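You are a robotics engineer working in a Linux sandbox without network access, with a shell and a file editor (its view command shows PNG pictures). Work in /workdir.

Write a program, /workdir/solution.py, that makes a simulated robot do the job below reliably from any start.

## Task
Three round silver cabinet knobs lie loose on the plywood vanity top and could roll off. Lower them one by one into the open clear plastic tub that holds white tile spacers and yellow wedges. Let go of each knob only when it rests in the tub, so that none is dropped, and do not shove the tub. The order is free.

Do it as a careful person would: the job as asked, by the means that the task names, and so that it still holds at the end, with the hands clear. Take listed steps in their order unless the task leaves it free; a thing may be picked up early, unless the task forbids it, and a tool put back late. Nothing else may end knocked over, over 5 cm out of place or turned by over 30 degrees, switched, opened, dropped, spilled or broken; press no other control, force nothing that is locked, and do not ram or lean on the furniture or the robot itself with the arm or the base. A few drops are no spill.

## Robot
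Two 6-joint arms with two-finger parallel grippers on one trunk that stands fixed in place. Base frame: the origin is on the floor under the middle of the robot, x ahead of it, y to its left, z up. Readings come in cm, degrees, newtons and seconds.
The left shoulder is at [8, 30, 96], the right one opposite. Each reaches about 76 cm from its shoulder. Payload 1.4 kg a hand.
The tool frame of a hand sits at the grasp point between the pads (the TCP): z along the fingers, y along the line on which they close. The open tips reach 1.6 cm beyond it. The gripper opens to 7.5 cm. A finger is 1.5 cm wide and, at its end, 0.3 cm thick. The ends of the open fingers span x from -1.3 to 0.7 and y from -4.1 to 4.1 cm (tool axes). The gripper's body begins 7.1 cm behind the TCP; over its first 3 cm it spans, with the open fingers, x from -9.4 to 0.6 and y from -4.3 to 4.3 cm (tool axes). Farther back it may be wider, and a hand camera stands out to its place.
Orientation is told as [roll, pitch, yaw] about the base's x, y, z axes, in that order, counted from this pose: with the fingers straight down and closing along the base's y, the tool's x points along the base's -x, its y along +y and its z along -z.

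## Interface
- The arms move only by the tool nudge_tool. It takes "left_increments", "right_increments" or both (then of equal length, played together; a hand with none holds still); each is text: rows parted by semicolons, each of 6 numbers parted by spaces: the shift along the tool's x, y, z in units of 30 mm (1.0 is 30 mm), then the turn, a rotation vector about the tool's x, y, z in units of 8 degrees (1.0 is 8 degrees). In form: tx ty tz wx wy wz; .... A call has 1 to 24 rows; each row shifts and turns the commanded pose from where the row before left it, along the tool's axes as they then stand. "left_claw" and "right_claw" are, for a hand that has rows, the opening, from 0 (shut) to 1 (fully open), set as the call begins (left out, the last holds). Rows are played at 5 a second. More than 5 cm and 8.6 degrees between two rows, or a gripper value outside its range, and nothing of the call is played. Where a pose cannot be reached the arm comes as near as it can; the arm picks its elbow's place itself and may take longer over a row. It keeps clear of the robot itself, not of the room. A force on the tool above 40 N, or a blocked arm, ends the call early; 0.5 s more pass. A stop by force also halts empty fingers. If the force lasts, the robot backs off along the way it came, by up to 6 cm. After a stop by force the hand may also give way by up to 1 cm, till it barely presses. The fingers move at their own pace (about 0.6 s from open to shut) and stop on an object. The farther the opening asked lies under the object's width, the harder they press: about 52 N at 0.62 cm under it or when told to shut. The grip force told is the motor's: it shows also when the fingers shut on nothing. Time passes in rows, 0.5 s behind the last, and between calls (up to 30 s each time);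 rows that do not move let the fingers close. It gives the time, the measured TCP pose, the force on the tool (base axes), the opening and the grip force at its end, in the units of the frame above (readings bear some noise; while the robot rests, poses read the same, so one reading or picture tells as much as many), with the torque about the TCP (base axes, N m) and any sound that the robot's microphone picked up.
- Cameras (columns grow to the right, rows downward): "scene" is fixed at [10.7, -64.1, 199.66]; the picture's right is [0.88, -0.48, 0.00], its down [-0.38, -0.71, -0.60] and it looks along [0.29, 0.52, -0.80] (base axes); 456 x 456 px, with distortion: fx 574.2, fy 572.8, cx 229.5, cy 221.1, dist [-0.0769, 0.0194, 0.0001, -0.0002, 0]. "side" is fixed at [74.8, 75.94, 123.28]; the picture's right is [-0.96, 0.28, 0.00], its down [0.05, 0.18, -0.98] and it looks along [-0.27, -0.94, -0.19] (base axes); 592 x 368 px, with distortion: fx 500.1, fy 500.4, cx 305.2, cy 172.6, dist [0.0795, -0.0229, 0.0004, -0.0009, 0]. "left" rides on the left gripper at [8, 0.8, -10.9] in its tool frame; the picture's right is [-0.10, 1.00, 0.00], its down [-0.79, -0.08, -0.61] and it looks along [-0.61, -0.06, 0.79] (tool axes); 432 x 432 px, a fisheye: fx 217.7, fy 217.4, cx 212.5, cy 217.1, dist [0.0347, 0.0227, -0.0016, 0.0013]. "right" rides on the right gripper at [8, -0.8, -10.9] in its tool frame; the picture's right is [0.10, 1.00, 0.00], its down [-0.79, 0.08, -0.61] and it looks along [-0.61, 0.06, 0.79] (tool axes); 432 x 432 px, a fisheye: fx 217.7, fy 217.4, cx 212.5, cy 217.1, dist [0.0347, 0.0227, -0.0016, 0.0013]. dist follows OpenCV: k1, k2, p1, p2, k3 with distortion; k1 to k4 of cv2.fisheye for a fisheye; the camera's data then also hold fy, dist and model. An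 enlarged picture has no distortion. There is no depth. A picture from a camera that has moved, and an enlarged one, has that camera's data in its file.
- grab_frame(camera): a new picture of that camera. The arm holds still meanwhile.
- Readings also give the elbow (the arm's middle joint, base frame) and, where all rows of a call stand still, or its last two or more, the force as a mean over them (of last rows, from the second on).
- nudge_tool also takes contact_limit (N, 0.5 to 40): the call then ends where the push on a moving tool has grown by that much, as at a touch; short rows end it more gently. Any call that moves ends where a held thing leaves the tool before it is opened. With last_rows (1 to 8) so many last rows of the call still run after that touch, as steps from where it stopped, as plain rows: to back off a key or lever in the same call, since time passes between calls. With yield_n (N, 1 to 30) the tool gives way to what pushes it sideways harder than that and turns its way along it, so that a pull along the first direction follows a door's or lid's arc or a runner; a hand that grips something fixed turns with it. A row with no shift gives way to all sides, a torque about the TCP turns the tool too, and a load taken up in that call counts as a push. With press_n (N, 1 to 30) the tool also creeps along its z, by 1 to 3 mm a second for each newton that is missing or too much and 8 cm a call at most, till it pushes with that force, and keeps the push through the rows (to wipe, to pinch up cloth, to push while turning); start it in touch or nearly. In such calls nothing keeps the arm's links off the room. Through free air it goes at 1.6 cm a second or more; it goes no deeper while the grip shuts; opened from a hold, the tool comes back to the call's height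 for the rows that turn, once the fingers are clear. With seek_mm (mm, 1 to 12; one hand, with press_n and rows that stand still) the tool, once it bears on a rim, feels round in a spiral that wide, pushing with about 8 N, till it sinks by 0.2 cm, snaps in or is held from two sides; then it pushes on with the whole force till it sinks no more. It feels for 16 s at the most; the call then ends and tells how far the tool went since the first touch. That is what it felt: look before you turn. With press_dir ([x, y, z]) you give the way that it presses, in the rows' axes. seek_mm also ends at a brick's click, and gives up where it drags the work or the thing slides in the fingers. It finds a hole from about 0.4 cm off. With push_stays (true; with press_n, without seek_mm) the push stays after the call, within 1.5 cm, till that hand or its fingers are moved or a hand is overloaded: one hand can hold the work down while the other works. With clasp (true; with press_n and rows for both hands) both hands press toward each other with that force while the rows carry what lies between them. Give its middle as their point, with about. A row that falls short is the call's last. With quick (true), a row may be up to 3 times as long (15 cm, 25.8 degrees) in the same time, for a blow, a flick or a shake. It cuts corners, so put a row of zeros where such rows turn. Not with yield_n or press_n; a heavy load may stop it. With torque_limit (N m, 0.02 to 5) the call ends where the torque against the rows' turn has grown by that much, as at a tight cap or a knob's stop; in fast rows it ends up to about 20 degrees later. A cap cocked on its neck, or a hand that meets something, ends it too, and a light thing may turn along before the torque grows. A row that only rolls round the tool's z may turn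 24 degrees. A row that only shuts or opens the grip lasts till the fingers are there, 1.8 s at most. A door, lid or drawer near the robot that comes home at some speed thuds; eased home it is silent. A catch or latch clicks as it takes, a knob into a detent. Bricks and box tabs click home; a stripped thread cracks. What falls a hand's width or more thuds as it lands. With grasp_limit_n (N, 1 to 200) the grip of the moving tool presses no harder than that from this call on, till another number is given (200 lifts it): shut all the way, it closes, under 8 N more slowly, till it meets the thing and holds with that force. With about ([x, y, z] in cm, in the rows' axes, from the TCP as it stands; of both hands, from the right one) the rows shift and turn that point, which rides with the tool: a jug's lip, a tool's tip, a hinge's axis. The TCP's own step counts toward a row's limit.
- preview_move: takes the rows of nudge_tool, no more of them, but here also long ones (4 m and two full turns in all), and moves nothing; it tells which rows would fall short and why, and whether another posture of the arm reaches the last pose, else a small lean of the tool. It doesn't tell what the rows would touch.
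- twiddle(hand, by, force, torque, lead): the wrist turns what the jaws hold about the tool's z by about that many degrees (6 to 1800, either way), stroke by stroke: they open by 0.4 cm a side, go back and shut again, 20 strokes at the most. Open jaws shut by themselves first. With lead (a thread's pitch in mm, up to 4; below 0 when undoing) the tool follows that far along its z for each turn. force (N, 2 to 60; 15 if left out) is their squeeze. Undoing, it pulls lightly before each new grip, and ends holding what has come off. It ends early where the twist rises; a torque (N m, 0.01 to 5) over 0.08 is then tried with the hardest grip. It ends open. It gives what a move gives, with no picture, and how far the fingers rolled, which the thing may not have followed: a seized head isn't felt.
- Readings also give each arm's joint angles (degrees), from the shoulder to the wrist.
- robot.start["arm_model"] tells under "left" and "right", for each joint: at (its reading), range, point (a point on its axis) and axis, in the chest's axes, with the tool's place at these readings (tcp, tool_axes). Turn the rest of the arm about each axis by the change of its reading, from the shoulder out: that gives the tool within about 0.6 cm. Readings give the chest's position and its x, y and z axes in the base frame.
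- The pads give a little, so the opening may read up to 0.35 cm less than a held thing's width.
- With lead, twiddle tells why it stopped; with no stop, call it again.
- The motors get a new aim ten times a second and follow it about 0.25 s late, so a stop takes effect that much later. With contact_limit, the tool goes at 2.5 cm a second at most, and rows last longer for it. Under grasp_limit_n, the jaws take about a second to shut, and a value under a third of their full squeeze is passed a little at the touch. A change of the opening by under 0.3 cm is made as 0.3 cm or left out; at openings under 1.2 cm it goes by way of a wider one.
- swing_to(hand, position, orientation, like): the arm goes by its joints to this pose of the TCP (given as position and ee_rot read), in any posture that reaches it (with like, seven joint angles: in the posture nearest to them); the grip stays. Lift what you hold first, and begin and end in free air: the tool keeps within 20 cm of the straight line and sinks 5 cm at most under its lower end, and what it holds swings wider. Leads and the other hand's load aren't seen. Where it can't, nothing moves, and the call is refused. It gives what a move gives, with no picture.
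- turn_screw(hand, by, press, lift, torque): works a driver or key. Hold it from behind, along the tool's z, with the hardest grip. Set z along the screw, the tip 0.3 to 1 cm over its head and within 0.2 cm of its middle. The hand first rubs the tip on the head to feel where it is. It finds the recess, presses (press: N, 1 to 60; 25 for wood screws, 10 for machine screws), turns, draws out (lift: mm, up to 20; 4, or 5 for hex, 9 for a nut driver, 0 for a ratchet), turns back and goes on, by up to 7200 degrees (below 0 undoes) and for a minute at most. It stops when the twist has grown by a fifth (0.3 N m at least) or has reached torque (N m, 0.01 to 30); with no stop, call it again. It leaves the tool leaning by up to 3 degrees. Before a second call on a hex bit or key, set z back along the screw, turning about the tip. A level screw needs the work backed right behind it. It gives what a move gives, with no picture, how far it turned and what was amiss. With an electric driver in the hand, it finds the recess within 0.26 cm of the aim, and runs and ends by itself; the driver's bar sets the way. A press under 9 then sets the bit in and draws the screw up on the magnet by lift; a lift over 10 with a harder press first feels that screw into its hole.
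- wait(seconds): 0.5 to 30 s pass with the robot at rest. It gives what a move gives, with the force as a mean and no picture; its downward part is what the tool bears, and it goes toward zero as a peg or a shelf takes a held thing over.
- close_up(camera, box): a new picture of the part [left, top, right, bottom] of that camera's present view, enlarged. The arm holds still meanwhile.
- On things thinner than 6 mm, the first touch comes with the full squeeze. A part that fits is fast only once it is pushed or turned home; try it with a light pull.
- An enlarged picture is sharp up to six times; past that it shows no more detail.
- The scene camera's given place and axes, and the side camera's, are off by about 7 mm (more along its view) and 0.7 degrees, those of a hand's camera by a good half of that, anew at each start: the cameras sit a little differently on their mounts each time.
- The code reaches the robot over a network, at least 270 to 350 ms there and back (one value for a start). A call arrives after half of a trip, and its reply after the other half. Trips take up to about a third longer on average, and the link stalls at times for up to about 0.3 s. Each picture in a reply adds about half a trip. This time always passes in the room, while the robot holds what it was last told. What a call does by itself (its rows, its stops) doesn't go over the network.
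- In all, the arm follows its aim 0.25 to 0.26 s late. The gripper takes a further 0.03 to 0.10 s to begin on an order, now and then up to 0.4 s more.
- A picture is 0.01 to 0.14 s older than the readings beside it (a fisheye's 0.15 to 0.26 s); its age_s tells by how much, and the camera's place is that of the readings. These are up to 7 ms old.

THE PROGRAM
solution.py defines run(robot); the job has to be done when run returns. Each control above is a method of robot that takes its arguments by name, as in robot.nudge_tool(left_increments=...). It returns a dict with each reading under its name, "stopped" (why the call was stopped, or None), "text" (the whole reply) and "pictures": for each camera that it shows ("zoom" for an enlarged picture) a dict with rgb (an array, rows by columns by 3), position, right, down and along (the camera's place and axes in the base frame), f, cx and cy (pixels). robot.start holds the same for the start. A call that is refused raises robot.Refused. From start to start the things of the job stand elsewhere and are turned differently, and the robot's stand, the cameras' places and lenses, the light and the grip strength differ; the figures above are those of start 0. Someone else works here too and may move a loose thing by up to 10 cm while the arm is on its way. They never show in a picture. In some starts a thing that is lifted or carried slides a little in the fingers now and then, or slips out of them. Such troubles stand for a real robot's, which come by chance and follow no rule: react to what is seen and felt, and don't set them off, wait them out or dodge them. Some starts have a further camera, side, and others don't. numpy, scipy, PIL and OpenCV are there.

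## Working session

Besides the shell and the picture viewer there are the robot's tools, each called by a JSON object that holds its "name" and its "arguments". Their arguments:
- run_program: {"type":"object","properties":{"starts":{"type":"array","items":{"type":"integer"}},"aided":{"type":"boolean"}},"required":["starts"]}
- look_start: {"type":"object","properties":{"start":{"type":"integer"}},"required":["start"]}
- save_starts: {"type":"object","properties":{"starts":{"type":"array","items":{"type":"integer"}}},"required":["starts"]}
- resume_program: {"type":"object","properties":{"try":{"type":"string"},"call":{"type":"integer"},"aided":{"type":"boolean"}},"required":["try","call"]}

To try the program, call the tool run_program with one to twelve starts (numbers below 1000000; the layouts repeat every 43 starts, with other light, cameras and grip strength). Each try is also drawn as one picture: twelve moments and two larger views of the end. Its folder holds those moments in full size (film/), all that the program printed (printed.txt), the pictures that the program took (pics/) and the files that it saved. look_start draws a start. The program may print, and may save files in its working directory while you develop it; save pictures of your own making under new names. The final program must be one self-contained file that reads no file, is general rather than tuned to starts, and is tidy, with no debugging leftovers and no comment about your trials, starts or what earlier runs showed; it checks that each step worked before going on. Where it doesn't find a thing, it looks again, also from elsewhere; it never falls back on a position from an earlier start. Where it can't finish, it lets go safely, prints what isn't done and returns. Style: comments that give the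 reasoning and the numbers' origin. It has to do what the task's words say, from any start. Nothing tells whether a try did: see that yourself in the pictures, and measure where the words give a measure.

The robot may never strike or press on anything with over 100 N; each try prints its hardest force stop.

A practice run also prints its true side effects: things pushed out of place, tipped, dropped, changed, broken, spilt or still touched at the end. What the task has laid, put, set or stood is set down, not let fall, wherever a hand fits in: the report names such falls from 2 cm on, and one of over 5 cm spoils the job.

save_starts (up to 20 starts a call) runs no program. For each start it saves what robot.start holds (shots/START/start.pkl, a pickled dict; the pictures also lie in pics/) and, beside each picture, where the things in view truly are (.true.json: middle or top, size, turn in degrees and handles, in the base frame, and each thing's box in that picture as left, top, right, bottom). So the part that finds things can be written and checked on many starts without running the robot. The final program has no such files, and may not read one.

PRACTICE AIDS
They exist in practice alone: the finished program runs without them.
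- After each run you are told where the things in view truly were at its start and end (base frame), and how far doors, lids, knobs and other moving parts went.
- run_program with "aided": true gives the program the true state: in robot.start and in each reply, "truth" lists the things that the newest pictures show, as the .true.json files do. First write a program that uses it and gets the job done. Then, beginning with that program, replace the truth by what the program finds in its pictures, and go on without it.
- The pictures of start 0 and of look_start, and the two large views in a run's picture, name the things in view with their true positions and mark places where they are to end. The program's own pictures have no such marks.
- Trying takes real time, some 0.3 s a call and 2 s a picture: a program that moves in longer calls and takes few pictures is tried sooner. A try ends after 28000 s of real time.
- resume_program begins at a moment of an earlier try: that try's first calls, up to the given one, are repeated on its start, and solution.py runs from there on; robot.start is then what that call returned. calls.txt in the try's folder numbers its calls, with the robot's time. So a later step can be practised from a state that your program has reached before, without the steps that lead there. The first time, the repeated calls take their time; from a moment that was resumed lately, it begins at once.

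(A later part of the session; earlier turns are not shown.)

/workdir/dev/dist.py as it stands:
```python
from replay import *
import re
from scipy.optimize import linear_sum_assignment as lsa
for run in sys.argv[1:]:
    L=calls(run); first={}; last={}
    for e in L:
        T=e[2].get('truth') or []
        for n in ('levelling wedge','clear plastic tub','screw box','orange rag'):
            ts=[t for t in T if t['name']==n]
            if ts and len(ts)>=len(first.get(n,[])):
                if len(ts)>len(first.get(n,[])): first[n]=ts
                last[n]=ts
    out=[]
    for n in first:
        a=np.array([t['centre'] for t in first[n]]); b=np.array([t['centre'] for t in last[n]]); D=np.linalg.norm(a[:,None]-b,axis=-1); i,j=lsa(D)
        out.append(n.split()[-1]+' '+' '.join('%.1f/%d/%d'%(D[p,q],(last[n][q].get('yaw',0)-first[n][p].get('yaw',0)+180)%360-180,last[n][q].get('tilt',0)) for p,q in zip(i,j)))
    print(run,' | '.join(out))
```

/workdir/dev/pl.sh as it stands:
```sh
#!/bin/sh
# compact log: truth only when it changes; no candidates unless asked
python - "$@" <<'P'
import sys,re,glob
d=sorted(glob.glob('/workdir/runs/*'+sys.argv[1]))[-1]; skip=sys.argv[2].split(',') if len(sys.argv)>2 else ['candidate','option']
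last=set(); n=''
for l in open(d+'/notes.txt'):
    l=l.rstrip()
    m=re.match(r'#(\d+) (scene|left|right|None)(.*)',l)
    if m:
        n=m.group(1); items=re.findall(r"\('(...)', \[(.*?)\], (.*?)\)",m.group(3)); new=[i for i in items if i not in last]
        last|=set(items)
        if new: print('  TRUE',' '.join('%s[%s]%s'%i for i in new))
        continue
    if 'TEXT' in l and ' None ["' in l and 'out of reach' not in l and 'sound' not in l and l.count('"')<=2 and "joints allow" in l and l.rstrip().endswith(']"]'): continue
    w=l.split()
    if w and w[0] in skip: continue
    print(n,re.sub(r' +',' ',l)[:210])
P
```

{"name": "run_program", "arguments": {"starts": [1,2,3,4,8,10], "aided": true}}

```text
start 1: the program ran to its end; ended at 271 s after 188 calls; force stops 0; side effects: none; picture: runs/027_start1/film.png
truly, at the start (base frame, cm): cabinet knob middle [56.1, 27.4, 90.8], turned 81.0 degrees; clear plastic tub middle [61.5, 0.7, 93.5], turned -90.0 degrees; cabinet knob middle [50.3, -3.7, 90.8], turned -38.0 degrees; cabinet knob middle [47.3, 20.5, 90.8], turned 98.0 degrees; construction screw middle [45.9, -19.5, 90.4], turned -88.0 degrees; construction screw middle [45.9, -19.5, 91.2], turned 92.0 degrees; construction screw middle [45.9, -19.5, 92.0], turned -88.0 degrees; construction screw middle [45.9, -19.5, 92.8], turned 91.0 degrees; construction screw middle [47.0, -20.1, 90.4], turned 92.0 degrees; construction screw middle [45.9, -19.5, 93.6], turned -88.0 degrees; construction screw middle [47.0, -20.1, 91.2], turned -88.0 degrees; construction screw middle [47.0, -20.1, 92.0], turned 92.0 degrees; construction screw middle [47.0, -20.1, 92.8], turned -88.0 degrees; construction screw middle [47.0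, -20.1, 93.6], turned 91.0 degrees; construction screw middle [48.0, -19.4, 90.4], turned -89.0 degrees; construction screw middle [48.0, -19.4, 91.2], turned 92.0 degrees
truly, at the end (base frame, cm): cabinet knob middle [61.2, 1.7, 93.4], turned 86.0 degrees; clear plastic tub middle [61.5, 0.7, 93.5], turned -90.0 degrees; cabinet knob middle [64.1, -0.2, 93.4], turned -51.0 degrees; cabinet knob middle [64.3, 3.8, 93.9], turned 67.0 degrees; construction screw middle [45.9, -19.5, 93.6], turned -88.0 degrees; bit holder middle [48.6, -21.5, 94.7], turned -88.0 degrees; construction screw middle [47.0, -20.1, 93.6], turned 91.0 degrees; construction screw middle [47.0, -20.1, 92.0], turned 92.0 degrees; screw box middle [48.5, -19.7, 98.0], turned -88.0 degrees; construction screw middle [48.0, -19.4, 93.6], turned -89.0 degrees; construction screw middle [49.0, -20.0, 93.6], turned 92.0 degrees; construction screw middle [49.0, -20.0, 90.4], turned 92.0 degrees; screw box lid middle [48.5, -19.7, 107.3], turned to -0.0 degrees (shut 0.0, open 168.0); construction screw middle [50.0, -19.3, 93.6], turned -88.0 degrees; construction screw middle [51.1, -19.9, 93.6], turned 92.0 degrees
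truly, parts that move: screw box lid turns from 0 (shut) to 168 (open) degrees: -0 at the start, -0 to -0 on the way, -0 at the end; left chest top drawer slides from 0 (shut) to 412 (open) mm: 0 at the start, 0 to 0 on the way, 0 at the end
3 of 3 knobs were set down in the tub.

start 2: the program ran to its end; ended at 279 s after 185 calls; force stops 0; side effects: none; picture: runs/027_start2/film.png
truly, at the start (base frame, cm): cabinet knob middle [58.4, 26.0, 90.8], turned 142.0 degrees; clear plastic tub middle [61.2, 5.4, 93.5], turned 14.0 degrees; cabinet knob middle [47.2, -10.0, 90.8], turned 82.0 degrees; cabinet knob middle [49.2, 7.1, 90.8], turned 167.0 degrees; construction screw middle [45.9, -19.5, 90.4], turned -88.0 degrees; construction screw middle [45.9, -19.5, 91.2], turned 92.0 degrees; construction screw middle [45.9, -19.5, 92.0], turned -88.0 degrees; construction screw middle [45.9, -19.5, 92.8], turned 91.0 degrees; construction screw middle [47.0, -20.1, 90.4], turned 92.0 degrees; construction screw middle [45.9, -19.5, 93.6], turned -88.0 degrees; construction screw middle [47.0, -20.1, 91.2], turned -88.0 degrees; construction screw middle [47.0, -20.1, 92.0], turned 92.0 degrees; construction screw middle [47.0, -20.1, 92.8], turned -88.0 degrees; construction screw middle [47.0, -20.1, 93.6], turned 91.0 degrees; construction screw middle [48.0, -19.4, 90.4], turned -89.0 degrees; construction screw middle [48.0, -19.4, 91.2], turned 92.0 degrees
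truly, at the end (base frame, cm): cabinet knob middle [64.2, 6.2, 93.9], turned 149.0 degrees; clear plastic tub middle [61.2, 5.4, 93.5], turned 13.0 degrees; cabinet knob middle [61.0, 7.4, 93.5], turned 179.0 degrees; cabinet knob middle [61.4, 1.6, 93.5], turned 88.0 degrees; construction screw middle [45.9, -19.5, 93.6], turned -88.0 degrees; construction screw middle [45.9, -19.5, 92.8], turned 91.0 degrees; construction screw middle [45.9, -19.5, 92.0], turned -88.0 degrees; construction screw middle [45.9, -19.5, 91.2], turned 92.0 degrees; bit holder middle [48.6, -21.5, 94.7], turned -88.0 degrees; construction screw middle [45.9, -19.5, 90.4], turned -88.0 degrees; construction screw middle [47.0, -20.1, 90.4], turned 92.0 degrees; screw box middle [48.5, -19.7, 98.0], turned -88.0 degrees; construction screw middle [48.0, -19.4, 93.6], turned -89.0 degrees; construction screw middle [48.0, -19.4, 92.0], turned -88.0 degrees; construction screw middle [49.0, -20.0, 90.4], turned 92.0 degrees; screw box lid middle [48.5, -19.7, 107.3], turned to -0.0 degrees (shut 0.0, open 168.0)
truly, parts that move: screw box lid turns from 0 (shut) to 168 (open) degrees: -0 at the start, -0 to -0 on the way, -0 at the end
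3 of 3 knobs were set down in the tub.

start 3: the program ran to its end; ended at 318 s after 211 calls; force stops 0; side effects: none; picture: runs/027_start3/film.png
truly, at the start (base frame, cm): cabinet knob middle [55.8, 34.2, 90.8], turned 157.0 degrees; clear plastic tub middle [59.2, 7.9, 93.5], turned 57.0 degrees; cabinet knob middle [42.8, 0.5, 90.8], turned 61.0 degrees; cabinet knob middle [43.0, 9.7, 90.8], turned 39.0 degrees; construction screw middle [45.9, -14.5, 90.4], turned -88.0 degrees; construction screw middle [45.9, -14.5, 91.2], turned 92.0 degrees; construction screw middle [45.9, -14.5, 92.0], turned -88.0 degrees; construction screw middle [45.9, -14.5, 92.8], turned 91.0 degrees; construction screw middle [47.0, -15.1, 90.4], turned 92.0 degrees; construction screw middle [47.0, -15.1, 91.2], turned -88.0 degrees; construction screw middle [45.9, -14.5, 93.6], turned -88.0 degrees; construction screw middle [47.0, -15.1, 92.0], turned 92.0 degrees; construction screw middle [47.0, -15.1, 92.8], turned -88.0 degrees; construction screw middle [47.0, -15.1, 93.6], turned 91.0 degrees; bit holder middle [48.6, -16.5, 94.7], turned -88.0 degrees; construction screw middle [48.0, -14.4, 93.6], turned -89.0 degrees
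truly, at the end (base frame, cm): cabinet knob middle [61.2, 8.8, 93.9], turned 129.0 degrees; clear plastic tub middle [59.2, 7.9, 93.5], turned 57.0 degrees; cabinet knob middle [60.9, 3.2, 92.7], turned 40.0 degrees; cabinet knob middle [56.9, 8.0, 93.7], turned 39.0 degrees; construction screw middle [45.9, -14.5, 93.6], turned -88.0 degrees; construction screw middle [45.9, -14.5, 92.8], turned 91.0 degrees; bit holder middle [48.6, -16.5, 94.7], turned -88.0 degrees; construction screw middle [45.9, -14.5, 92.0], turned -88.0 degrees; construction screw middle [47.0, -15.1, 93.6], turned 91.0 degrees; construction screw middle [47.0, -15.1, 92.8], turned -88.0 degrees; construction screw middle [47.0, -15.1, 92.0], turned 92.0 degrees; construction screw middle [45.9, -14.5, 90.4], turned -88.0 degrees; construction screw middle [47.0, -15.1, 91.2], turned -88.0 degrees; construction screw middle [47.0, -15.1, 90.4], turned 92.0 degrees
truly, parts that move: left chest top drawer slides from 0 (shut) to 412 (open) mm: 0 at the start, 0 to 0 on the way, 0 at the end
Setback: a knob slipped out of the fingers.
Setback: the left arm stopped: stopped in row 1 (left hand): the held thing left the tool; the commanded pose is now the measured one.
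3 of 3 knobs were set down in the tub.

start 4: the program ran to its end; ended at 618 s after 364 calls; force stops 0; side effects: none; picture: runs/027_start4/film.png
truly, at the start (base frame, cm): cabinet knob middle [51.5, 26.7, 90.8], turned 65.0 degrees; clear plastic tub middle [54.1, -3.4, 93.5], turned -60.0 degrees; cabinet knob middle [39.5, -9.0, 90.8], turned -176.0 degrees; cabinet knob middle [47.0, 15.2, 90.8], turned -141.0 degrees; construction screw middle [40.9, -19.5, 90.4], turned -88.0 degrees; construction screw middle [40.9, -19.5, 91.2], turned 92.0 degrees; construction screw middle [42.0, -20.1, 90.4], turned 92.0 degrees; construction screw middle [40.9, -19.5, 92.0], turned -88.0 degrees; construction screw middle [42.0, -20.1, 91.2], turned -88.0 degrees; construction screw middle [42.0, -20.1, 92.0], turned 92.0 degrees; construction screw middle [40.9, -19.5, 92.8], turned 91.0 degrees; construction screw middle [42.0, -20.1, 92.8], turned -88.0 degrees; construction screw middle [40.9, -19.5, 93.6], turned -88.0 degrees; construction screw middle [42.0, -20.1, 93.6], turned 91.0 degrees; bit holder middle [43.6, -21.5, 94.7], turned -88.0 degrees; construction screw middle [43.0, -19.4, 91.2], turned 92.0 degrees
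truly, at the end (base frame, cm): cabinet knob middle [55.0, -4.8, 93.7], turned 14.0 degrees; clear plastic tub middle [54.2, -3.5, 93.5], turned -60.0 degrees; cabinet knob middle [57.7, -1.5, 93.4], turned -37.0 degrees; cabinet knob middle [58.8, -5.1, 93.2], turned -162.0 degrees; bit holder middle [43.6, -21.5, 94.7], turned -88.0 degrees; construction screw middle [40.9, -19.5, 93.6], turned -88.0 degrees; construction screw middle [40.9, -19.5, 92.8], turned 91.0 degrees; construction screw middle [42.0, -20.1, 93.6], turned 91.0 degrees; construction screw middle [40.9, -19.5, 92.0], turned -88.0 degrees; construction screw middle [42.0, -20.1, 92.8], turned -88.0 degrees; construction screw middle [40.9, -19.5, 91.2], turned 92.0 degrees; construction screw middle [42.0, -20.1, 92.0], turned 92.0 degrees; construction screw middle [40.9, -19.5, 90.4], turned -88.0 degrees; construction screw middle [42.0, -20.1, 91.2], turned -88.0 degrees; construction screw middle [42.0, -20.1, 90.4], turned 92.0 degrees; screw box middle [43.5, -19.7, 98.0], turned -88.0 degrees
truly, parts that move: left chest top drawer slides from 0 (shut) to 412 (open) mm: 0 at the start, 0 to 0 on the way, 0 at the end; screw box lid turns from 0 (shut) to 168 (open) degrees: -0 at the start, -0 to -0 on the way, -0 at the end
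Setback: a knob slipped out of the fingers.
Setback: a knob slipped out of the fingers.
Setback: a knob slipped out of the fingers.
Setback: the knob is out of this arm's reach after all.
Setback: the knob is out of this arm's reach after all.
Setback: a knob slipped out of the fingers.
Setback: a knob slipped out of the fingers.
Setback: a knob slipped out of the fingers.
3 of 3 knobs were set down in the tub.

start 8: the program ran to its end; ended at 372 s after 251 calls; force stops 0; side effects: none; picture: runs/027_start8/film.png
truly, at the start (base frame, cm): cabinet knob middle [43.8, 33.9, 90.8], turned -117.0 degrees; clear plastic tub middle [59.7, 6.2, 93.5], turned 47.0 degrees; cabinet knob middle [44.2, -4.3, 90.8], turned 9.0 degrees; cabinet knob middle [41.9, 10.3, 90.8], turned 125.0 degrees; construction screw middle [45.9, -14.5, 90.4], turned -88.0 degrees; construction screw middle [45.9, -14.5, 91.2], turned 92.0 degrees; construction screw middle [45.9, -14.5, 92.0], turned -88.0 degrees; construction screw middle [45.9, -14.5, 92.8], turned 91.0 degrees; construction screw middle [47.0, -15.1, 90.4], turned 92.0 degrees; construction screw middle [47.0, -15.1, 91.2], turned -88.0 degrees; construction screw middle [45.9, -14.5, 93.6], turned -88.0 degrees; construction screw middle [47.0, -15.1, 92.0], turned 92.0 degrees; construction screw middle [47.0, -15.1, 92.8], turned -88.0 degrees; construction screw middle [47.0, -15.1, 93.6], turned 91.0 degrees; bit holder middle [48.6, -16.5, 94.7], turned -88.0 degrees; construction screw middle [48.0, -14.4, 93.6], turned -89.0 degrees
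truly, at the end (base frame, cm): cabinet knob middle [61.1, 2.9, 93.7], turned -162.0 degrees; clear plastic tub middle [59.7, 6.2, 93.5], turned 47.0 degrees; cabinet knob middle [58.1, 6.7, 93.6], turned 28.0 degrees; cabinet knob middle [62.1, 8.3, 93.9], turned 108.0 degrees
truly, parts that move: left chest top drawer slides from 0 (shut) to 412 (open) mm: 0 at the start, 0 to 0 on the way, 0 at the end; screw box lid turns from 0 (shut) to 168 (open) degrees: -0 at the start, -0 to -0 on the way, -0 at the end
Setback: a knob slipped out of the fingers.
3 of 3 knobs were set down in the tub.

start 10: the program ran to its end; ended at 326 s after 196 calls; force stops 0; side effects: none; picture: runs/027_start10/film.png
truly, at the start (base frame, cm): cabinet knob middle [56.1, 14.7, 90.8], turned 154.0 degrees; clear plastic tub middle [55.8, 1.8, 93.5], turned -104.0 degrees; cabinet knob middle [43.6, -14.0, 90.8], turned -5.0 degrees; cabinet knob middle [50.4, 13.2, 90.8], turned -89.0 degrees; construction screw middle [40.9, -24.5, 90.4], turned -88.0 degrees; construction screw middle [40.9, -24.5, 91.2], turned 92.0 degrees; construction screw middle [40.9, -24.5, 92.0], turned -88.0 degrees; construction screw middle [42.0, -25.1, 90.4], turned 92.0 degrees; construction screw middle [40.9, -24.5, 92.8], turned 91.0 degrees; construction screw middle [42.0, -25.1, 91.2], turned -88.0 degrees; construction screw middle [42.0, -25.1, 92.0], turned 92.0 degrees; construction screw middle [40.9, -24.5, 93.6], turned -88.0 degrees; construction screw middle [42.0, -25.1, 92.8], turned -88.0 degrees; construction screw middle [42.0, -25.1, 93.6], turned 91.0 degrees; bit holder middle [43.6, -26.5, 94.7], turned -88.0 degrees; construction screw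 middle [43.0, -24.4, 93.6], turned -89.0 degrees
truly, at the end (base frame, cm): cabinet knob middle [54.6, 2.9, 93.7], turned -138.0 degrees; clear plastic tub middle [55.8, 1.8, 93.5], turned -105.0 degrees; cabinet knob middle [58.9, 4.5, 93.9], turned 48.0 degrees; cabinet knob middle [57.9, -0.4, 93.3], turned -42.0 degrees; construction screw middle [40.9, -24.5, 93.6], turned -88.0 degrees; construction screw middle [40.9, -24.5, 92.8], turned 91.0 degrees; construction screw middle [40.9, -24.5, 92.0], turned -88.0 degrees; construction screw middle [42.0, -25.1, 93.6], turned 91.0 degrees; bit holder middle [43.6, -26.5, 94.7], turned -88.0 degrees; construction screw middle [40.9, -24.5, 91.2], turned 92.0 degrees; construction screw middle [42.0, -25.1, 92.8], turned -88.0 degrees; construction screw middle [40.9, -24.5, 90.4], turned -88.0 degrees; construction screw middle [42.0, -25.1, 92.0], turned 92.0 degrees; construction screw middle [42.0, -25.1, 91.2], turned -88.0 degrees; construction screw middle [42.0, -25.1, 90.4], turned 92.0 degrees; screw box middle [43.5, -24.7, 98.0], turned -88.0 degrees
truly, parts that move: screw box lid turns from 0 (shut) to 168 (open) degrees: -0 at the start, -0 to -0 on the way, -0 at the end
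Setback: the knob is not where it was.
3 of 3 knobs were set down in the tub.
```

```bash
cd /workdir; dev/pl.sh 027_start3 candidate,option,via,lower,tub,ways,task,stayed,look,learnt,drop,box,mount,pick | cut -c1-200 | head -120; cd dev; python dist.py 027_start1 027_start2 027_start3 027_start4 027_start8 027_start10
```

```text
  TRUE cab[55.8, 34.2, 90.8]0 cle[59.2, 7.9, 93.5]57.0 cab[42.8, 0.5, 90.8]0 cab[43.0, 9.7, 90.8]0
18  sight left <[43.07 -0.27 90.41] yaw-0 ax[-3.1 0.6]> 0.60 <[43.35 0.71 95.52] h-38 t47.1>
19  sight left <[43.16 0.5 89.6 ] yaw0 ax[-0.6 0.3]> 0.63 <[43.66 1.42 94.7 ] h-39 t44.9>
24  sight left <[43.23 0.59 89.7 ] yaw-0 ax[-0.1 0.2]> 0.58 <[43.23 0.33 92.94] h-39 t44.0>
26  sight left <[43.25 0.71 89.49] yaw-0 ax[0.1 0.2]> 0.61 <[43.25 0.48 91.74] h-39 t42.8>
29  sight left <[43.38 0.57 89.5 ] yaw-0 ax[-0.1 0.4]> 0.52 <[43.17 0.87 89.67] h-38 t39.9>
29  rim [-0.42 -0.1 0.04] [-0.16 0.25 0.16] [ 0.05 0.12 -0.33]
31  sight left <[43.34 0.57 89.72] yaw-0 ax[-0.2 0.2]> 0.53 <[43.37 0.75 90.04] h-38 t40.4>
36  sight left <[43.28 0.45 89.56] yaw-0 ax[0. 0.1]> 0.52 <[43.24 0.64 89.7 ] h-38 t40.2>
36  rim [-0.28 -0.12 -0.1 ] [0.02 0.15 0.15] [-0.2 0. -0.25]
36  shut 3.04
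36  shut 3.00
  TRUE cab[42.8, 0.6, 92.0]1
40  held [-0.26 -0.01 -0.11] 0.15 0.42 3.00
  TRUE cab[53.9, 10.5, 101.6]14
43  held [-0.23 -0. -0.14] 0.40 0.34 3.00
  TRUE cab[59.9, 5.0, 101.7]16
  TRUE cab[60.0, 4.6, 99.2]14
  TRUE cab[59.8, 4.6, 97.1]12
52  held [-0.24 -0. -0.14] 0.28 0.30 3.00
  TRUE cab[60.8, 3.4, 92.6]46
67  stowed <[60.22 4.53 92.97] yaw-13 ax[-6.3 7.9]> <[60.39 3.97 91.95] yaw-0 ax[4.3 1.3]> 0.29
81  sight left <[42.74 9.34 89.6 ] yaw-0 ax[0.6 1.7]> 0.61 <[43.56 9.87 95.46] h-28 t48.1>
82  sight left <[43.28 9.69 89.61] yaw-0 ax[0.3 0.4]> 0.61 <[44.08 10.06 95.48] h-26 t47.9>
89  sight left <[43.32 9.71 89.61] yaw-0 ax[-0.1 0.3]> 0.62 <[43.32 9.64 93.04] h-28 t44.8>
91  sight left <[43.39 9.8 89.5 ] yaw-0 ax[ 0.2 -0. ]> 0.57 <[43.34 9.6 91.42] h-28 t42.4>
93  sight left <[43.56 9.81 89.52] yaw-0 ax[-0.1 0.4]> 0.55 <[43.32 9.71 89.69] h-28 t40.0>
93  rim [-0.27 0.2 -0.07] [-0.18 -0.13 0.17] [ 0.07 -0.07 -0.09]
93  shut 2.84
93  shut 2.80
93 #96 TEXT 144.4 stopped in row 3 (left hand): the held thing left the tool; the commanded pose is now the measured one ['stopped in row 3 (left hand): the held thing left the tool; the commanded pos
93 >> Setback: a knob slipped out of the fingers.
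93 #97 TEXT 145.7 stopped in row 1 (left hand): the held thing left the tool; the commanded pose is now the measured one ['stopped in row 1 (left hand): the held thing left the tool; the commanded pos
93 >> Setback: the left arm stopped: stopped in row 1 (left hand): the held thing left the tool; the commanded pose is now the measured one.
  TRUE cab[44.0, 9.3, 90.9]0
108  sight left <[56.02 35.08 89.78] yaw-0 ax[ 0.3 -0.8]> 0.55 <[55.79 34.41 95.63] h5 t46.8>
109  sight left <[55.88 34.29 89.6 ] yaw-0 ax[ 0. -0.1]> 0.55 <[55.62 33.68 95.48] h5 t47.0>
113  sight left <[55.9 34.6 89.57] yaw-0 ax[-0.2 0.1]> 0.49 <[56.14 34.36 92.77] h5 t43.9>
115  sight left <[55.85 34.61 89.55] yaw-0 ax[0.2 0.1]> 0.45 <[56.05 34.6 91.45] h5 t42.2>
119  sight left <[56.04 34.61 89.52] yaw-0 ax[-0.3 -0.2]> 0.45 <[55.72 34.62 89.68] h5 t40.2>
119  rim [-0.4 -0.04 0.02] [-0.25 0.02 0.16] [-0.17 0.17 -0.68]
119  shut 2.92
119  shut 2.88
  TRUE cab[55.7, 34.2, 92.0]1
123  held [-0.41 -0.03 -0. ] 0.78 0.40 2.88
  TRUE cab[52.7, 10.8, 102.4]8
126  held [-0.4 -0.01 -0.02] 0.34 0.33 2.88
  TRUE cab[60.5, 7.6, 101.2]8
  TRUE cab[61.0, 8.5, 99.2]7
  TRUE cab[61.0, 8.6, 96.9]4
135  held [-0.39 -0.02 -0.02] 0.23 0.39 2.88
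  TRUE cab[61.3, 8.7, 94.0]2 cab[60.9, 3.3, 92.6]48
149  stowed <[61.79 8.63 92.81] yaw-27 ax[-1. 1.5]> <[61.57 8.91 93.02] yaw0 ax[ 0.1 -1.8]> 0.59
161  sight left <[44.02 9.02 89.7 ] yaw-0 ax[0.7 0.1]> 0.63 <[44.19 9.52 95.5 ] h-28 t47.7>
162  sight left <[44.25 9.33 89.61] yaw-0 ax[0.2 0.1]> 0.63 <[44.37 9.81 95.41] h-28 t48.2>
169  sight left <[44.32 9.41 89.61] yaw-0 ax[0.1 0.3]> 0.58 <[44.37 9.31 92.85] h-28 t44.4>
171  sight left <[44.39 9.47 89.51] yaw-0 ax[ 0.1 -0. ]> 0.55 <[44.34 9.35 91.42] h-28 t42.6>
173  sight left <[44.52 9.44 89.53] yaw0 ax[-0.1 0.4]> 0.56 <[44.19 9.44 89.7 ] h-28 t40.2>
173  rim [-0.37 0.16 0.01] [-0.27 -0.03 0.17] [ 0.37 0.07 -0.1 ]
173  shut 2.84
173  shut 2.80
  TRUE cab[44.0, 9.1, 92.0]2
177  held [-0.35 -0.01 -0. ] 0.18 0.36 2.80
  TRUE cab[49.9, 12.0, 102.3]4
181  held [-0.34 -0.01 -0. ] 0.24 0.43 2.80
  TRUE cab[56.9, 8.1, 101.5]4
  TRUE cab[56.5, 8.1, 99.7]6
  TRUE cab[56.8, 8.1, 97.0]8
190  held [-0.29 0. -0.06] 0.39 0.41 2.80
  TRUE cab[61.2, 8.8, 93.9]4 cab[60.9, 3.2, 92.7]56 cab[56.9, 8.0, 93.7]5
204  stowed <[57.48 8.42 92.81] yaw-3 ax[10.6 -6.4]> <[56.9 8.32 92.94] yaw-0 ax[3.6 5.4]> 0.62
211 >> 3 of 3 knobs were set down in the tub.
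027_start1 tub 0.0/0/0 | box 0.0/0/0 | wedge 0.6/0/0 0.1/-1/0 0.3/-2/0 0.0/0/0 0.0/0/0 | rag 0.0/0/0
027_start2 tub 0.0/-1/0 | box 0.0/0/0 | wedge 0.3/0/14 0.3/-2/0 1.0/-1/0 0.0/0/0 0.0/0/0 | rag 0.0/0/0
027_start3 tub 0.0/0/0 | box 0.0/0/0 | wedge 0.4/-15/30 0.8/-4/5 0.5/-5/0 1.0/0/0 0.1/-3/0 | rag 0.0/0/0
027_start4 tub 0.1/0/0 | box 0.0/0/0 | wedge 0.3/1/0 0.1/0/0 0.0/0/0 0.1/0/0 0.2/0/0 | rag 0.0/0/0
027_start8 tub 0.0/0/0 | box 0.0/0/0 | wedge 0.4/0/0 0.0/0/0 0.0/0/0 0.1/0/0 0.0/0/0 | rag 0.0/0/0
027_start10 tub 0.0/-1/0 | box 0.0/0/0 | wedge 0.0/0/0 0.0/-1/0 0.0/0/0 0.3/5/0 0.3/0/0 | rag 0.0/0/0
```

```bash
cd /workdir; dev/pl.sh 027_start4 candidate,option,via,lower,tub,ways,task,stayed,look,learnt,drop,box,mount,sight,other | cut -c1-170 | head -150
```

```text
  TRUE cab[51.5, 26.7, 90.8]0 cle[54.1, -3.4, 93.5]-60.0 cab[39.5, -9.0, 90.8]0 cab[47.0, 15.2, 90.8]0
14  pick left <[51.7 26.73 89.6 ] h-4 t40.0> 2.50
14  pick left <[51.7 26.73 89.6 ] h-4 t40.0> 2.50
19  pick left <[51.7 26.77 89.6 ] h-4 t40.0> 2.50
29  rim [-0.32 0.07 -0.02] [-0.17 -0.06 0.18] [-0.06 0.05 -0.72]
29  shut 2.85
29  shut 2.82
29 #32 TEXT 50.8 stopped in row 3 (left hand): the held thing left the tool; the commanded pose is now the measured one ['stopped in row 3 (left hand): the held thing lef
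29 >> Setback: a knob slipped out of the fingers.
  TRUE cab[51.6, 26.5, 90.9]0
40  pick right <[39.87 -9.26 89.6 ] h-59 t42.5> 1.97
46  pick right <[39.87 -9.26 89.6 ] h-59 t42.5> 1.97
49  pick right <[39.88 -9.26 89.6 ] h-59 t42.5> 1.97
58  rim [-0.15 -0.03 -0.24] [ 0.08 -0.05 0.12] [ 0.23 -0.22 -0.35]
58  shut 2.88
58  shut 2.83
58 #61 TEXT 96.5 stopped in row 3 (right hand): the held thing left the tool; the commanded pose is now the measured one ['stopped in row 3 (right hand): the held thing l
58 >> Setback: a knob slipped out of the fingers.
  TRUE cab[39.9, -8.8, 90.9]0
71  pick right <[47.26 15.08 89.6 ] h48 t40.0> 2.50
71  pick right <[47.26 15.08 89.6 ] h48 t40.0> 2.50
79  pick right <[47.31 15.04 89.6 ] h47 t40.0> 2.50
86  rim [-0.42 0.08 -0.01] [-0.1 -0.24 0.12] [-0.11 -0.22 -0.91]
86  shut 3.08
86  shut 3.01
  TRUE cab[47.2, 15.3, 92.8]2
91  held [-0.37 0.02 -0.09] 0.17 0.51 3.01
91 #92 TEXT 153.9 stopped in row 7 (right hand): the held thing left the tool; the commanded pose is now the measured one ['stopped in row 7 (right hand): the held thing 
91 >> Setback: a knob slipped out of the fingers.
  TRUE cab[48.5, 3.0, 90.7]109
101  pick left <[49.2 3.19 90.08] h30 t35.0> -inf
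101 >> Setback: the knob is out of this arm's reach after all.
108  pick left <[49.2 3.19 90.08] h30 t35.0> -inf
108 >> Setback: the knob is out of this arm's reach after all.
115  pick left <[51.77 26.51 89.6 ] h-4 t40.0> 2.50
115  pick left <[51.77 26.51 89.6 ] h-4 t40.0> 2.50
120  pick left <[51.78 26.51 89.6 ] h-4 t40.0> 2.50
128  rim [-0.23 0.05 -0.09] [-0.05 -0.04 0.18] [-0.35 0.01 -0.83]
128  shut 2.85
128  shut 2.81
  TRUE cab[51.3, 26.3, 92.3]2
132  held [-0.26 -0.01 -0.07] 0.43 0.41 2.81
  TRUE cab[50.0, 1.4, 101.7]8
136  held [-0.23 -0.01 -0.12] 0.50 0.37 2.81
  TRUE cab[54.6, -5.2, 101.8]8
  TRUE cab[54.8, -5.3, 99.1]5
  TRUE cab[54.9, -5.0, 97.2]3
145  held [-0.23 -0.01 -0.11] 0.19 0.37 2.81
  TRUE cab[55.0, -4.9, 93.7]7
158  stowed <[55.43 -4.99 92.87] yaw-51 ax[-1.4 1.4]> <[55.38 -5.06 92.82] yaw0 ax[-3.7 7.3]> 0.61
168  pick right <[40.3 -9.06 89.6 ] h-59 t42.5> 1.82
168  pick right <[40.3 -9.06 89.6 ] h-59 t42.5> 1.82
174  pick right <[40.43 -9.13 89.6 ] h-59 t42.5> 1.70
182  rim [-0.21 -0.07 -0.2 ] [0.08 0.02 0.11] [-0.35 0.12 -0.51]
182  shut 2.88
182  shut 2.83
  TRUE cab[39.9, -8.7, 92.2]2
186  held [-0.22 -0. -0.21] 0.49 0.38 2.83
186 #187 TEXT 314.1 stopped in row 8 (right hand): the held thing left the tool; the commanded pose is now the measured one ['stopped in row 8 (right hand): the held thin
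186 >> Setback: a knob slipped out of the fingers.
  TRUE cab[40.6, -7.3, 90.8]0
194  pick right <[40.97 -7.61 89.6 ] h10 t42.5> 2.35
194  pick right <[40.97 -7.61 89.6 ] h10 t42.5> 2.35
200  pick right <[40.92 -7.67 89.6 ] h10 t42.5> 2.32
211  rim [-0.38 0.14 -0.02] [-0.2 -0.18 0.13] [-0.11 -0.04 -0.47]
211  shut 2.90
211  shut 2.85
211 #214 TEXT 359.2 stopped in row 3 (right hand): the held thing left the tool; the commanded pose is now the measured one ['stopped in row 3 (right hand): the held thin
211 >> Setback: a knob slipped out of the fingers.
  TRUE cab[41.0, -6.4, 90.9]0
222  pick right <[41.32 -6.7 89.6 ] h18 t40.0> 2.42
222  pick right <[41.32 -6.7 89.6 ] h18 t40.0> 2.42
228  pick right <[41.31 -6.7 89.6 ] h18 t40.0> 2.42
237  rim [-0.23 0.14 -0.19] [ 0.07 -0.13 0.11] [-0.09 -0.34 -0.66]
237  shut 2.98
237  shut 2.92
  TRUE cab[40.9, -6.6, 92.4]2
241  held [-0.2 0. -0.22] 0.36 0.38 2.92
241 #242 TEXT 411.5 stopped in row 4 (right hand): the held thing left the tool; the commanded pose is now the measured one ['stopped in row 4 (right hand): the held thin
241 >> Setback: a knob slipped out of the fingers.
  TRUE cab[43.3, -6.8, 90.7]109
249  pick right <[43.03 -6.98 90.08] h2 t47.5> 0.83
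254  pick right <[43.03 -6.98 90.08] h2 t47.5> 0.83
257  pick right <[43.02 -6.98 90.08] h-5 t47.5> 0.88
266  rim [-0.75 0.08 -0.78] [-0.03 -0.08 -0.08] [-0.08 -0.02 -0.12]
266  shut 2.90
266  shut 2.86
  TRUE cab[43.3, -6.9, 92.3]108
271  held [-1.16 0. -0.31] 0.82 0.39 2.86
  TRUE cab[49.7, -0.8, 101.8]105
275  held [-1.03 0. -0.42] 3.23 0.33 2.85
  TRUE cab[57.3, -1.0, 101.8]106
  TRUE cab[57.4, -1.4, 99.1]109
  TRUE cab[57.5, -1.4, 97.0]111
284  held [-0.96 -0.02 -0.51] 2.31 0.38 2.85
  TRUE cab[55.0, -4.8, 93.7]7 cab[57.5, -1.4, 93.5]110
298  stowed <[57.22 -2.13 94.11] h39 t60.5> <[57.1 -2.1 93.96] h59 t69.4> 0.38
309  pick left <[48.78 2.92 89.78] h-54 t42.5> -0.16
313  pick left <[48.78 2.92 89.78] h-54 t42.5> -0.16
  TRUE cle[54.2, -3.5, 93.5]-60.0 cab[57.6, -1.4, 93.5]110
317  pick left <[48.78 2.92 89.78] h-54 t42.5> -0.17
  TRUE cab[57.6, -1.5, 93.5]110
325  rim [-0.76 0.08 -0.52] [-0.13 0.04 0.1 ] [ 0.13 0.5 -1.11]
325  shut 2.90
325  shut 2.85
  TRUE cab[48.3, 3.1, 92.2]110
329  held [-0.7 -0.08 -0.64] 2.38 0.41 2.85
  TRUE cab[52.0, -0.1, 102.3]107
332  held [-0.75 -0.1 -0.54] 1.50 0.45 2.83
  TRUE cab[59.1, -6.0, 101.7]110
  TRUE cab[59.3, -4.9, 99.2]109
  TRUE cab[59.5, -5.0, 97.8]109
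342  held [-0.72 -0.07 -0.58] 1.55 0.49 2.83
  TRUE cab[57.7, -1.5, 93.4]109 cab[58.8, -5.1, 93.2]142
356  stowed <[60.68 -4.14 94.3 ] h-131 t73.1> <[59.43 -4.86 94.17] h157 t73.8> 0.40
364 >> 3 of 3 knobs were set down in the tub.
```

```bash
cd /workdir; dev/pl.sh 027_start8 candidate,option,via,lower,tub,ways,task,stayed,look,learnt,drop,box,mount,sight,other | cut -c1-170 | head -70; echo ------; dev/pl.sh 027_start10 candidate,option,via,lower,tub,ways,task,stayed,look,learnt,drop,box,mount,held | cut -c1-170 | grep -B8 -A12 Setback
```

```text
  TRUE cab[43.8, 33.9, 90.8]0 cle[59.7, 6.2, 93.5]47.0 cab[44.2, -4.3, 90.8]0 cab[41.9, 10.3, 90.8]0
14  pick left <[42.1 36.41 89.6 ] h10 t40.0> 2.50
14  pick left <[42.1 36.41 89.6 ] h10 t40.0> 2.50
19  pick left <[41.8 36.37 89.6 ] h10 t40.0> 2.50
21  pick left <[41.77 36.14 89.6 ] h10 t40.0> 2.50
28  rim [-0.39 0.09 0.1 ] [-0.27 -0.14 0.22] [ 0.1 -0.11 -0.29]
34  rim [-0.09 0.01 -0.19] [0.13 0.02 0.2 ] [-0.06 -0.03 -0.3 ]
39  rim [-0.18 -0.02 -0.05] [-0.04 0.01 0.25] [-0.12 0.09 -0.32]
39  shut 3.04
39  shut 3.01
39 #42 TEXT 59.8 stopped in row 3 (left hand): the held thing left the tool; the commanded pose is now the measured one ['stopped in row 3 (left hand): the held thing lef
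39 >> Setback: a knob slipped out of the fingers.
  TRUE cab[44.5, 34.0, 90.9]0
50  pick right <[40.45 12.29 89.6 ] h51 t40.0> 2.50
50  pick right <[40.45 12.29 89.6 ] h51 t40.0> 2.50
58  pick right <[40.46 12.2 89.6 ] h51 t40.0> 2.50
65  rim [-0.35 -0.16 -0.03] [-0.24 -0.04 0.15] [ 0.55 -0.17 -0.49]
65  shut 2.90
65  shut 2.87
  TRUE cab[41.7, 10.4, 91.4]0
69  held [-0.37 0.02 -0.02] 0.06 0.31 2.87
  TRUE cab[54.2, 4.6, 100.4]20
73  held [-0.37 0.01 -0.02] 0.13 0.36 2.87
  TRUE cab[62.0, 8.6, 102.0]22
  TRUE cab[61.5, 8.1, 98.6]18
  TRUE cab[61.8, 8.2, 97.6]17
83  held [-0.38 0.02 -0.02] 0.53 0.34 2.87
  TRUE cab[62.1, 8.4, 93.9]7
100  stowed <[60.93 10.74 92.98] yaw-16 ax[-11.9 -10. ]> <[60.81 10.6 93.03] yaw-0 ax[-5.5 -5.5]> 0.47
112  pick left <[42.93 -2.38 89.6 ] h-64 t40.0> 2.39
112  pick left <[42.93 -2.38 89.6 ] h-64 t40.0> 2.39
117  pick left <[42.9 -2.41 89.6 ] h-64 t40.0> 2.39
128  rim [-0.06 0.03 -0.2 ] [ 0.05 -0.16 0.21] [-0.9 0.69 -1.11]
140  rim [-0.15 -0.06 -0.15] [ 0.07 -0.02 0.19] [-0.45 0.39 -0.96]
140  shut 2.87
140  shut 2.83
  TRUE cab[44.1, -4.1, 92.2]2
145  held [-0.17 0.01 -0.15] 0.48 0.38 2.83
  TRUE cab[50.8, 11.3, 101.1]3
149  held [-0.16 0.02 -0.16] 0.16 0.33 2.83
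  TRUE cab[58.2, 6.8, 101.2]4
  TRUE cab[57.9, 6.8, 98.9]5
  TRUE cab[58.1, 6.7, 96.8]7
160  held [-0.13 0.03 -0.19] 0.46 0.39 2.83
  TRUE cab[58.1, 6.7, 93.6]6
173  stowed <[56.82 8.91 92.68] yaw22 ax[ 5.1 -6.5]> <[56.53 9.08 93. ] yaw-0 ax[2.7 4.7]> 0.63
182  pick left <[42.85 36.48 89.6 ] h10 t40.0> 2.50
182  pick left <[42.85 36.48 89.6 ] h10 t40.0> 2.50
186  pick left <[42.75 36.48 89.6 ] h10 t40.0> 2.50
193  rim [-0.43 -0.08 0.11] [-0.34 0.02 0.21] [ 0.27 -0.09 -0.23]
202  rim [-0.1 0.01 -0.16] [0.1 0.01 0.22] [-0.39 -0.01 -0.7 ]
210  rim [-0.17 -0.01 -0.11] [0.01 0.01 0.21] [ 0.03 0.05 -0.26]
210  shut 2.83
210  shut 2.80
  TRUE cab[44.6, 34.2, 92.2]2
214  held [-0.17 0.03 -0.14] 0.31 0.36 2.80
  TRUE cab[54.7, 10.6, 101.9]6
217  held [-0.15 0.02 -0.17] 0.48 0.33 2.80
  TRUE cab[60.3, 3.5, 100.8]7
  TRUE cab[60.7, 3.3, 99.6]6
  TRUE cab[60.7, 3.3, 97.4]4
226  held [-0.16 0.02 -0.16] 0.34 0.30 2.80
  TRUE cab[61.1, 2.9, 93.7]14 cab[62.1, 8.3, 93.9]7
242  stowed <[59.25 5.46 91.93] yaw-62 ax[-0.8 0.6]> <[59.23 5.13 91.9 ] yaw0 ax[ 8.9 -2.6]> 0.53
251 >> 3 of 3 knobs were set down in the tub.
------
  TRUE cab[57.1, -0.2, 96.9]2
  TRUE cab[54.6, 2.9, 93.7]7 cle[55.8, 1.8, 93.5]-105.0 cab[57.9, -0.5, 93.3]7
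115  stowed <[56.61 -1.48 92.85] yaw44 ax[ 2.5 -1.1]> <[57.32 -1.73 92.37] yaw-0 ax[-2.1 -5.1]> 0.47
121  pick left <[ 43.07 -16. 89.6 ] h-81 t45.0> 1.74
121  pick left <[ 43.07 -16. 89.6 ] h-81 t45.0> 1.74
  TRUE cab[47.8, -10.8, 90.9]0
126  other <[ 42.04 -16.37 93.17] h-163 t70.4> 0.13 0.09
126  sight left <[ 40.49 -17.94 91.28] yaw-0 ax[2.5 1.4]> 0.09 <[ 43.72 -15.91 96.19] h-77 t50.7>
126 >> Setback: the knob is not where it was.
138  pick right <[ 47.3 -12.66 89.6 ] h8 t40.0> 2.40
143  sight right <[ 47.37 -11.42 89.34] yaw-0 ax[ 0.3 -1.6]> 0.56 <[ 45.15 -10.91 95.57] h10 t47.5>
143  pick right <[ 47.3 -12.66 89.6 ] h8 t40.0> 2.40
145  sight right <[ 47.45 -12.54 89.66] yaw-0 ax[-0.2 -0.6]> 0.61 <[ 47.49 -12.64 95.5 ] h10 t47.4>
146  sight right <[ 47.34 -12.72 89.55] yaw-0 ax[-0.2 -0. ]> 0.61 <[ 47.47 -12.68 95.49] h10 t47.2>
146  pick right <[ 47.25 -12.73 89.6 ] h0 t40.0> 2.39
149  sight right <[ 47.18 -12.5 89.6 ] yaw-0 ax[0.1 0.1]> 0.60 <[ 47.6 -12.63 92.73] h3 t43.8>
151  sight right <[ 47.17 -12.48 89.62] yaw-0 ax[-0.1 0.1]> 0.59 <[ 47.2 -12.35 90.84] h2 t41.6>
153  sight right <[ 47.23 -12.49 89.6 ] yaw-0 ax[-0.3 -0. ]> 0.57 <[ 47.11 -12.4 89.79] h1 t40.2>
153  rim [-0.22 -0.09 -0.09] [-0.05 0.09 0.19] [-0.03 0.08 -0.19]
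153  shut 3.07
153  shut 3.03
```

```bash
cd /workdir; dev/pl.sh 027_start3 candidate,option,via | cut -c1-170 | sed -n 18,62p; dev/pl.sh 027_start4 candidate,option,via | cut -c1-170 | grep -B12 -A2 "out of this arm" | head -40
```

```text
24  sight left <[43.23 0.59 89.7 ] yaw-0 ax[-0.1 0.2]> 0.58 <[43.23 0.33 92.94] h-39 t44.0>
26  sight left <[43.25 0.71 89.49] yaw-0 ax[0.1 0.2]> 0.61 <[43.25 0.48 91.74] h-39 t42.8>
29  sight left <[43.38 0.57 89.5 ] yaw-0 ax[-0.1 0.4]> 0.52 <[43.17 0.87 89.67] h-38 t39.9>
29  rim [-0.42 -0.1 0.04] [-0.16 0.25 0.16] [ 0.05 0.12 -0.33]
31  sight left <[43.34 0.57 89.72] yaw-0 ax[-0.2 0.2]> 0.53 <[43.37 0.75 90.04] h-38 t40.4>
36  sight left <[43.28 0.45 89.56] yaw-0 ax[0. 0.1]> 0.52 <[43.24 0.64 89.7 ] h-38 t40.2>
36  rim [-0.28 -0.12 -0.1 ] [0.02 0.15 0.15] [-0.2 0. -0.25]
36  shut 3.04
36  shut 3.00
  TRUE cab[42.8, 0.6, 92.0]1
40  held [-0.26 -0.01 -0.11] 0.15 0.42 3.00
40  ways <[55.86 34.29 89.6 ] yaw-0 ax[ 0. -0.]> [('left', None, 2.1), ('right', None, -inf)]
40  ways <[43.31 9.68 89.6 ] yaw-0 ax[ 0. -0.]> [('left', None, 2.1), ('right', None, 1.3)]
40  drop [-2.25 -2.4 3.26] <[60.3 4.89 93.19] h-52 t49.0> <[ 60.18 4.93 100.73] h-49 t55.4> 1.36
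  TRUE cab[53.9, 10.5, 101.6]14
43  held [-0.23 -0. -0.14] 0.40 0.34 3.00
44  tub sight <[60.36 8.64 89.55] yaw55 ax[-1.6 -2.8]> 0.57 <[59.48 8.05 89.6 ] yaw58 ax[0. 0.]> <[ 54.58 11.06 100.78] h-49 t54.5> 1.50
44  learnt [-0.32 0.58 -0.73] [ 1.81 2.42 -2.64]
44  ways <[55.86 34.29 89.6 ] yaw-0 ax[ 0. -0.]> [('left', None, 2.1), ('right', None, -inf)]
44  ways <[43.31 9.68 89.6 ] yaw-0 ax[ 0. -0.]> [('left', None, 2.1), ('right', None, 1.3)]
44  drop [-2.25 -2.4 3.26] <[60.2 4.79 93.22] h-52 t50.5> <[ 60.07 4.84 100.75] h-49 t56.9> 1.40
  TRUE cab[59.9, 5.0, 101.7]16
46  tub sight <[59.38 8.17 89.8 ] yaw55 ax[-0.4 -0.4]> 0.62 <[59.48 8.05 89.6 ] yaw55 ax[0. 0.]> <[ 59.92 5.16 101.02] h-49 t57.0> 0.86
46  learnt [-0.15 0.52 -0.91] [ 2.05 2.39 -3.04]
46  drop [-2.25 -2.4 3.26] <[60.19 4.79 93.22] h-52 t50.5> <[ 60.06 4.84 100.75] h-49 t56.9> 1.39
  TRUE cab[60.0, 4.6, 99.2]14
49  tub sight <[59.48 8.08 89.57] yaw55 ax[-0.1 0.5]> 0.55 <[59.48 8.05 89.6 ] yaw55 ax[0. 0.]> <[60.18 4.75 98.3 ] h-50 t54.6> 0.00
49  learnt [-0.15 0.43 -0.91] [ 1.96 2.74 -2.86]
  TRUE cab[59.8, 4.6, 97.1]12
51  tub sight <[59.53 8.14 89.57] yaw55 ax[ 0.1 -0.2]> 0.58 <[59.48 8.05 89.6 ] yaw55 ax[0. 0.]> <[60.09 4.81 96.12] h-51 t52.4> 0.00
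51  learnt [-0.21 0.36 -0.87] [ 2. 2.56 -2.93]
52  held [-0.24 -0. -0.14] 0.28 0.30 3.00
52  lower [60.04 4.74 96.15] [ 0.15 -0.15 -0.26] 2.89 0.00
52  lower [60.09 4.68 95.18] [ 0.11 -0.09 -0.25] 1.93 0.04
52  lower [60.04 4.68 94.44] [ 0.15 -0.09 -0.15] 1.20 0.00
52  lower [60.07 4.69 94.29] [ 0.11 -0.1 -0.4 ] 1.05 0.01
52  lower [59.97 4.72 93.48] [ 0.2 -0.12 0.05] 0.27 -0.06
52  lower [59.98 4.71 93.51] [ 0.19 -0.11 -0.18] 0.30 -0.02
52  lower [60.06 4.65 93.51] [ 0.11 -0.05 -0.37] 0.29 0.06
52  lower [60.01 4.72 93.13] [ 0.14 -0.11 -0.19] -0.08 -0.01
52  lower [60.02 4.69 93.13] [ 0.12 -0.08 -0.39] -0.08 0.03
52  lower [60.09 4.64 93.14] [ 0.05 -0.03 -0.6 ] -0.07 0.10
52  lower [60.1 4.63 93.12] [ 0.03 -0.02 -0.78] -0.09 0.11
52  lower [60.16 4.62 93.09] [-0.04 -0. -0.96] -0.12 0.16
  TRUE cab[60.8, 3.4, 92.6]46
91 >> Setback: a knob slipped out of the fingers.
  TRUE cab[48.5, 3.0, 90.7]109
97  box <[ 43.75 -20.25 89.6 ] yaw95 ax[0. 0.]> 0.69
98  tub scene <[54.52 -3.63 89.6 ] yaw-60 ax[ 0. -0.]> 0.59
98  stayed 94.19 0.00
101  ways <[40.32 -9.09 89.6 ] yaw-0 ax[ 0. -0.]> [('left', None, 1.98), ('right', None, 1.35)]
101  ways <[51.84 26.5 89.6 ] yaw0 ax[0. 0.]> [('left', None, 2.1), ('right', None, -inf)]
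101  ways <[49.75 3.57 91.22] h-142 t69.4> [('left', None, -1.43), ('right', None, -inf), ('left', 1, -0.8), ('right', 0, -inf)]
101  task <[40.32 -9.09 89.6 ] yaw-0 ax[ 0. -0.]> right None [-0.75 2.4 2.98] 1 57.60
101  task <[51.84 26.5 89.6 ] yaw0 ax[0. 0.]> left None [ 2.25 -0. 3.21] 1 61.07
101  task <[49.75 3.57 91.22] h-142 t69.4> left 1 [-2.25 -1.6 3.26] 0 56.31
101  pick left <[49.2 3.19 90.08] h30 t35.0> -inf
101 >> Setback: the knob is out of this arm's reach after all.
104  box <[ 43.75 -20.25 89.6 ] yaw95 ax[0. 0.]> 0.69
105  tub scene <[54.53 -3.63 89.6 ] yaw-60 ax[ 0. -0.]> 0.59
105  stayed 94.31 0.00
108  ways <[40.32 -9.09 89.6 ] yaw-0 ax[ 0. -0.]> [('left', None, 1.98), ('right', None, 1.35)]
108  ways <[51.84 26.51 89.6 ] yaw-0 ax[ 0. -0.]> [('left', None, 2.1), ('right', None, -inf)]
108  ways <[49.75 3.57 91.22] h-142 t69.4> [('left', None, -1.42), ('right', None, -inf), ('left', 1, -0.8), ('right', 0, -inf)]
108  task <[40.32 -9.09 89.6 ] yaw-0 ax[ 0. -0.]> right None [-0.75 2.4 2.98] 1 57.60
108  task <[51.84 26.51 89.6 ] yaw-0 ax[ 0. -0.]> left None [ 2.25 -0. 3.21] 1 61.07
108  task <[49.75 3.57 91.22] h-142 t69.4> left 1 [-2.25 -1.6 3.26] 1 56.31
108  pick left <[49.2 3.19 90.08] h30 t35.0> -inf
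108 >> Setback: the knob is out of this arm's reach after all.
111  box <[ 43.75 -20.25 89.6 ] yaw95 ax[0. 0.]> 0.69
112  tub scene <[54.52 -3.63 89.6 ] yaw-60 ax[ 0. -0.]> 0.59
```

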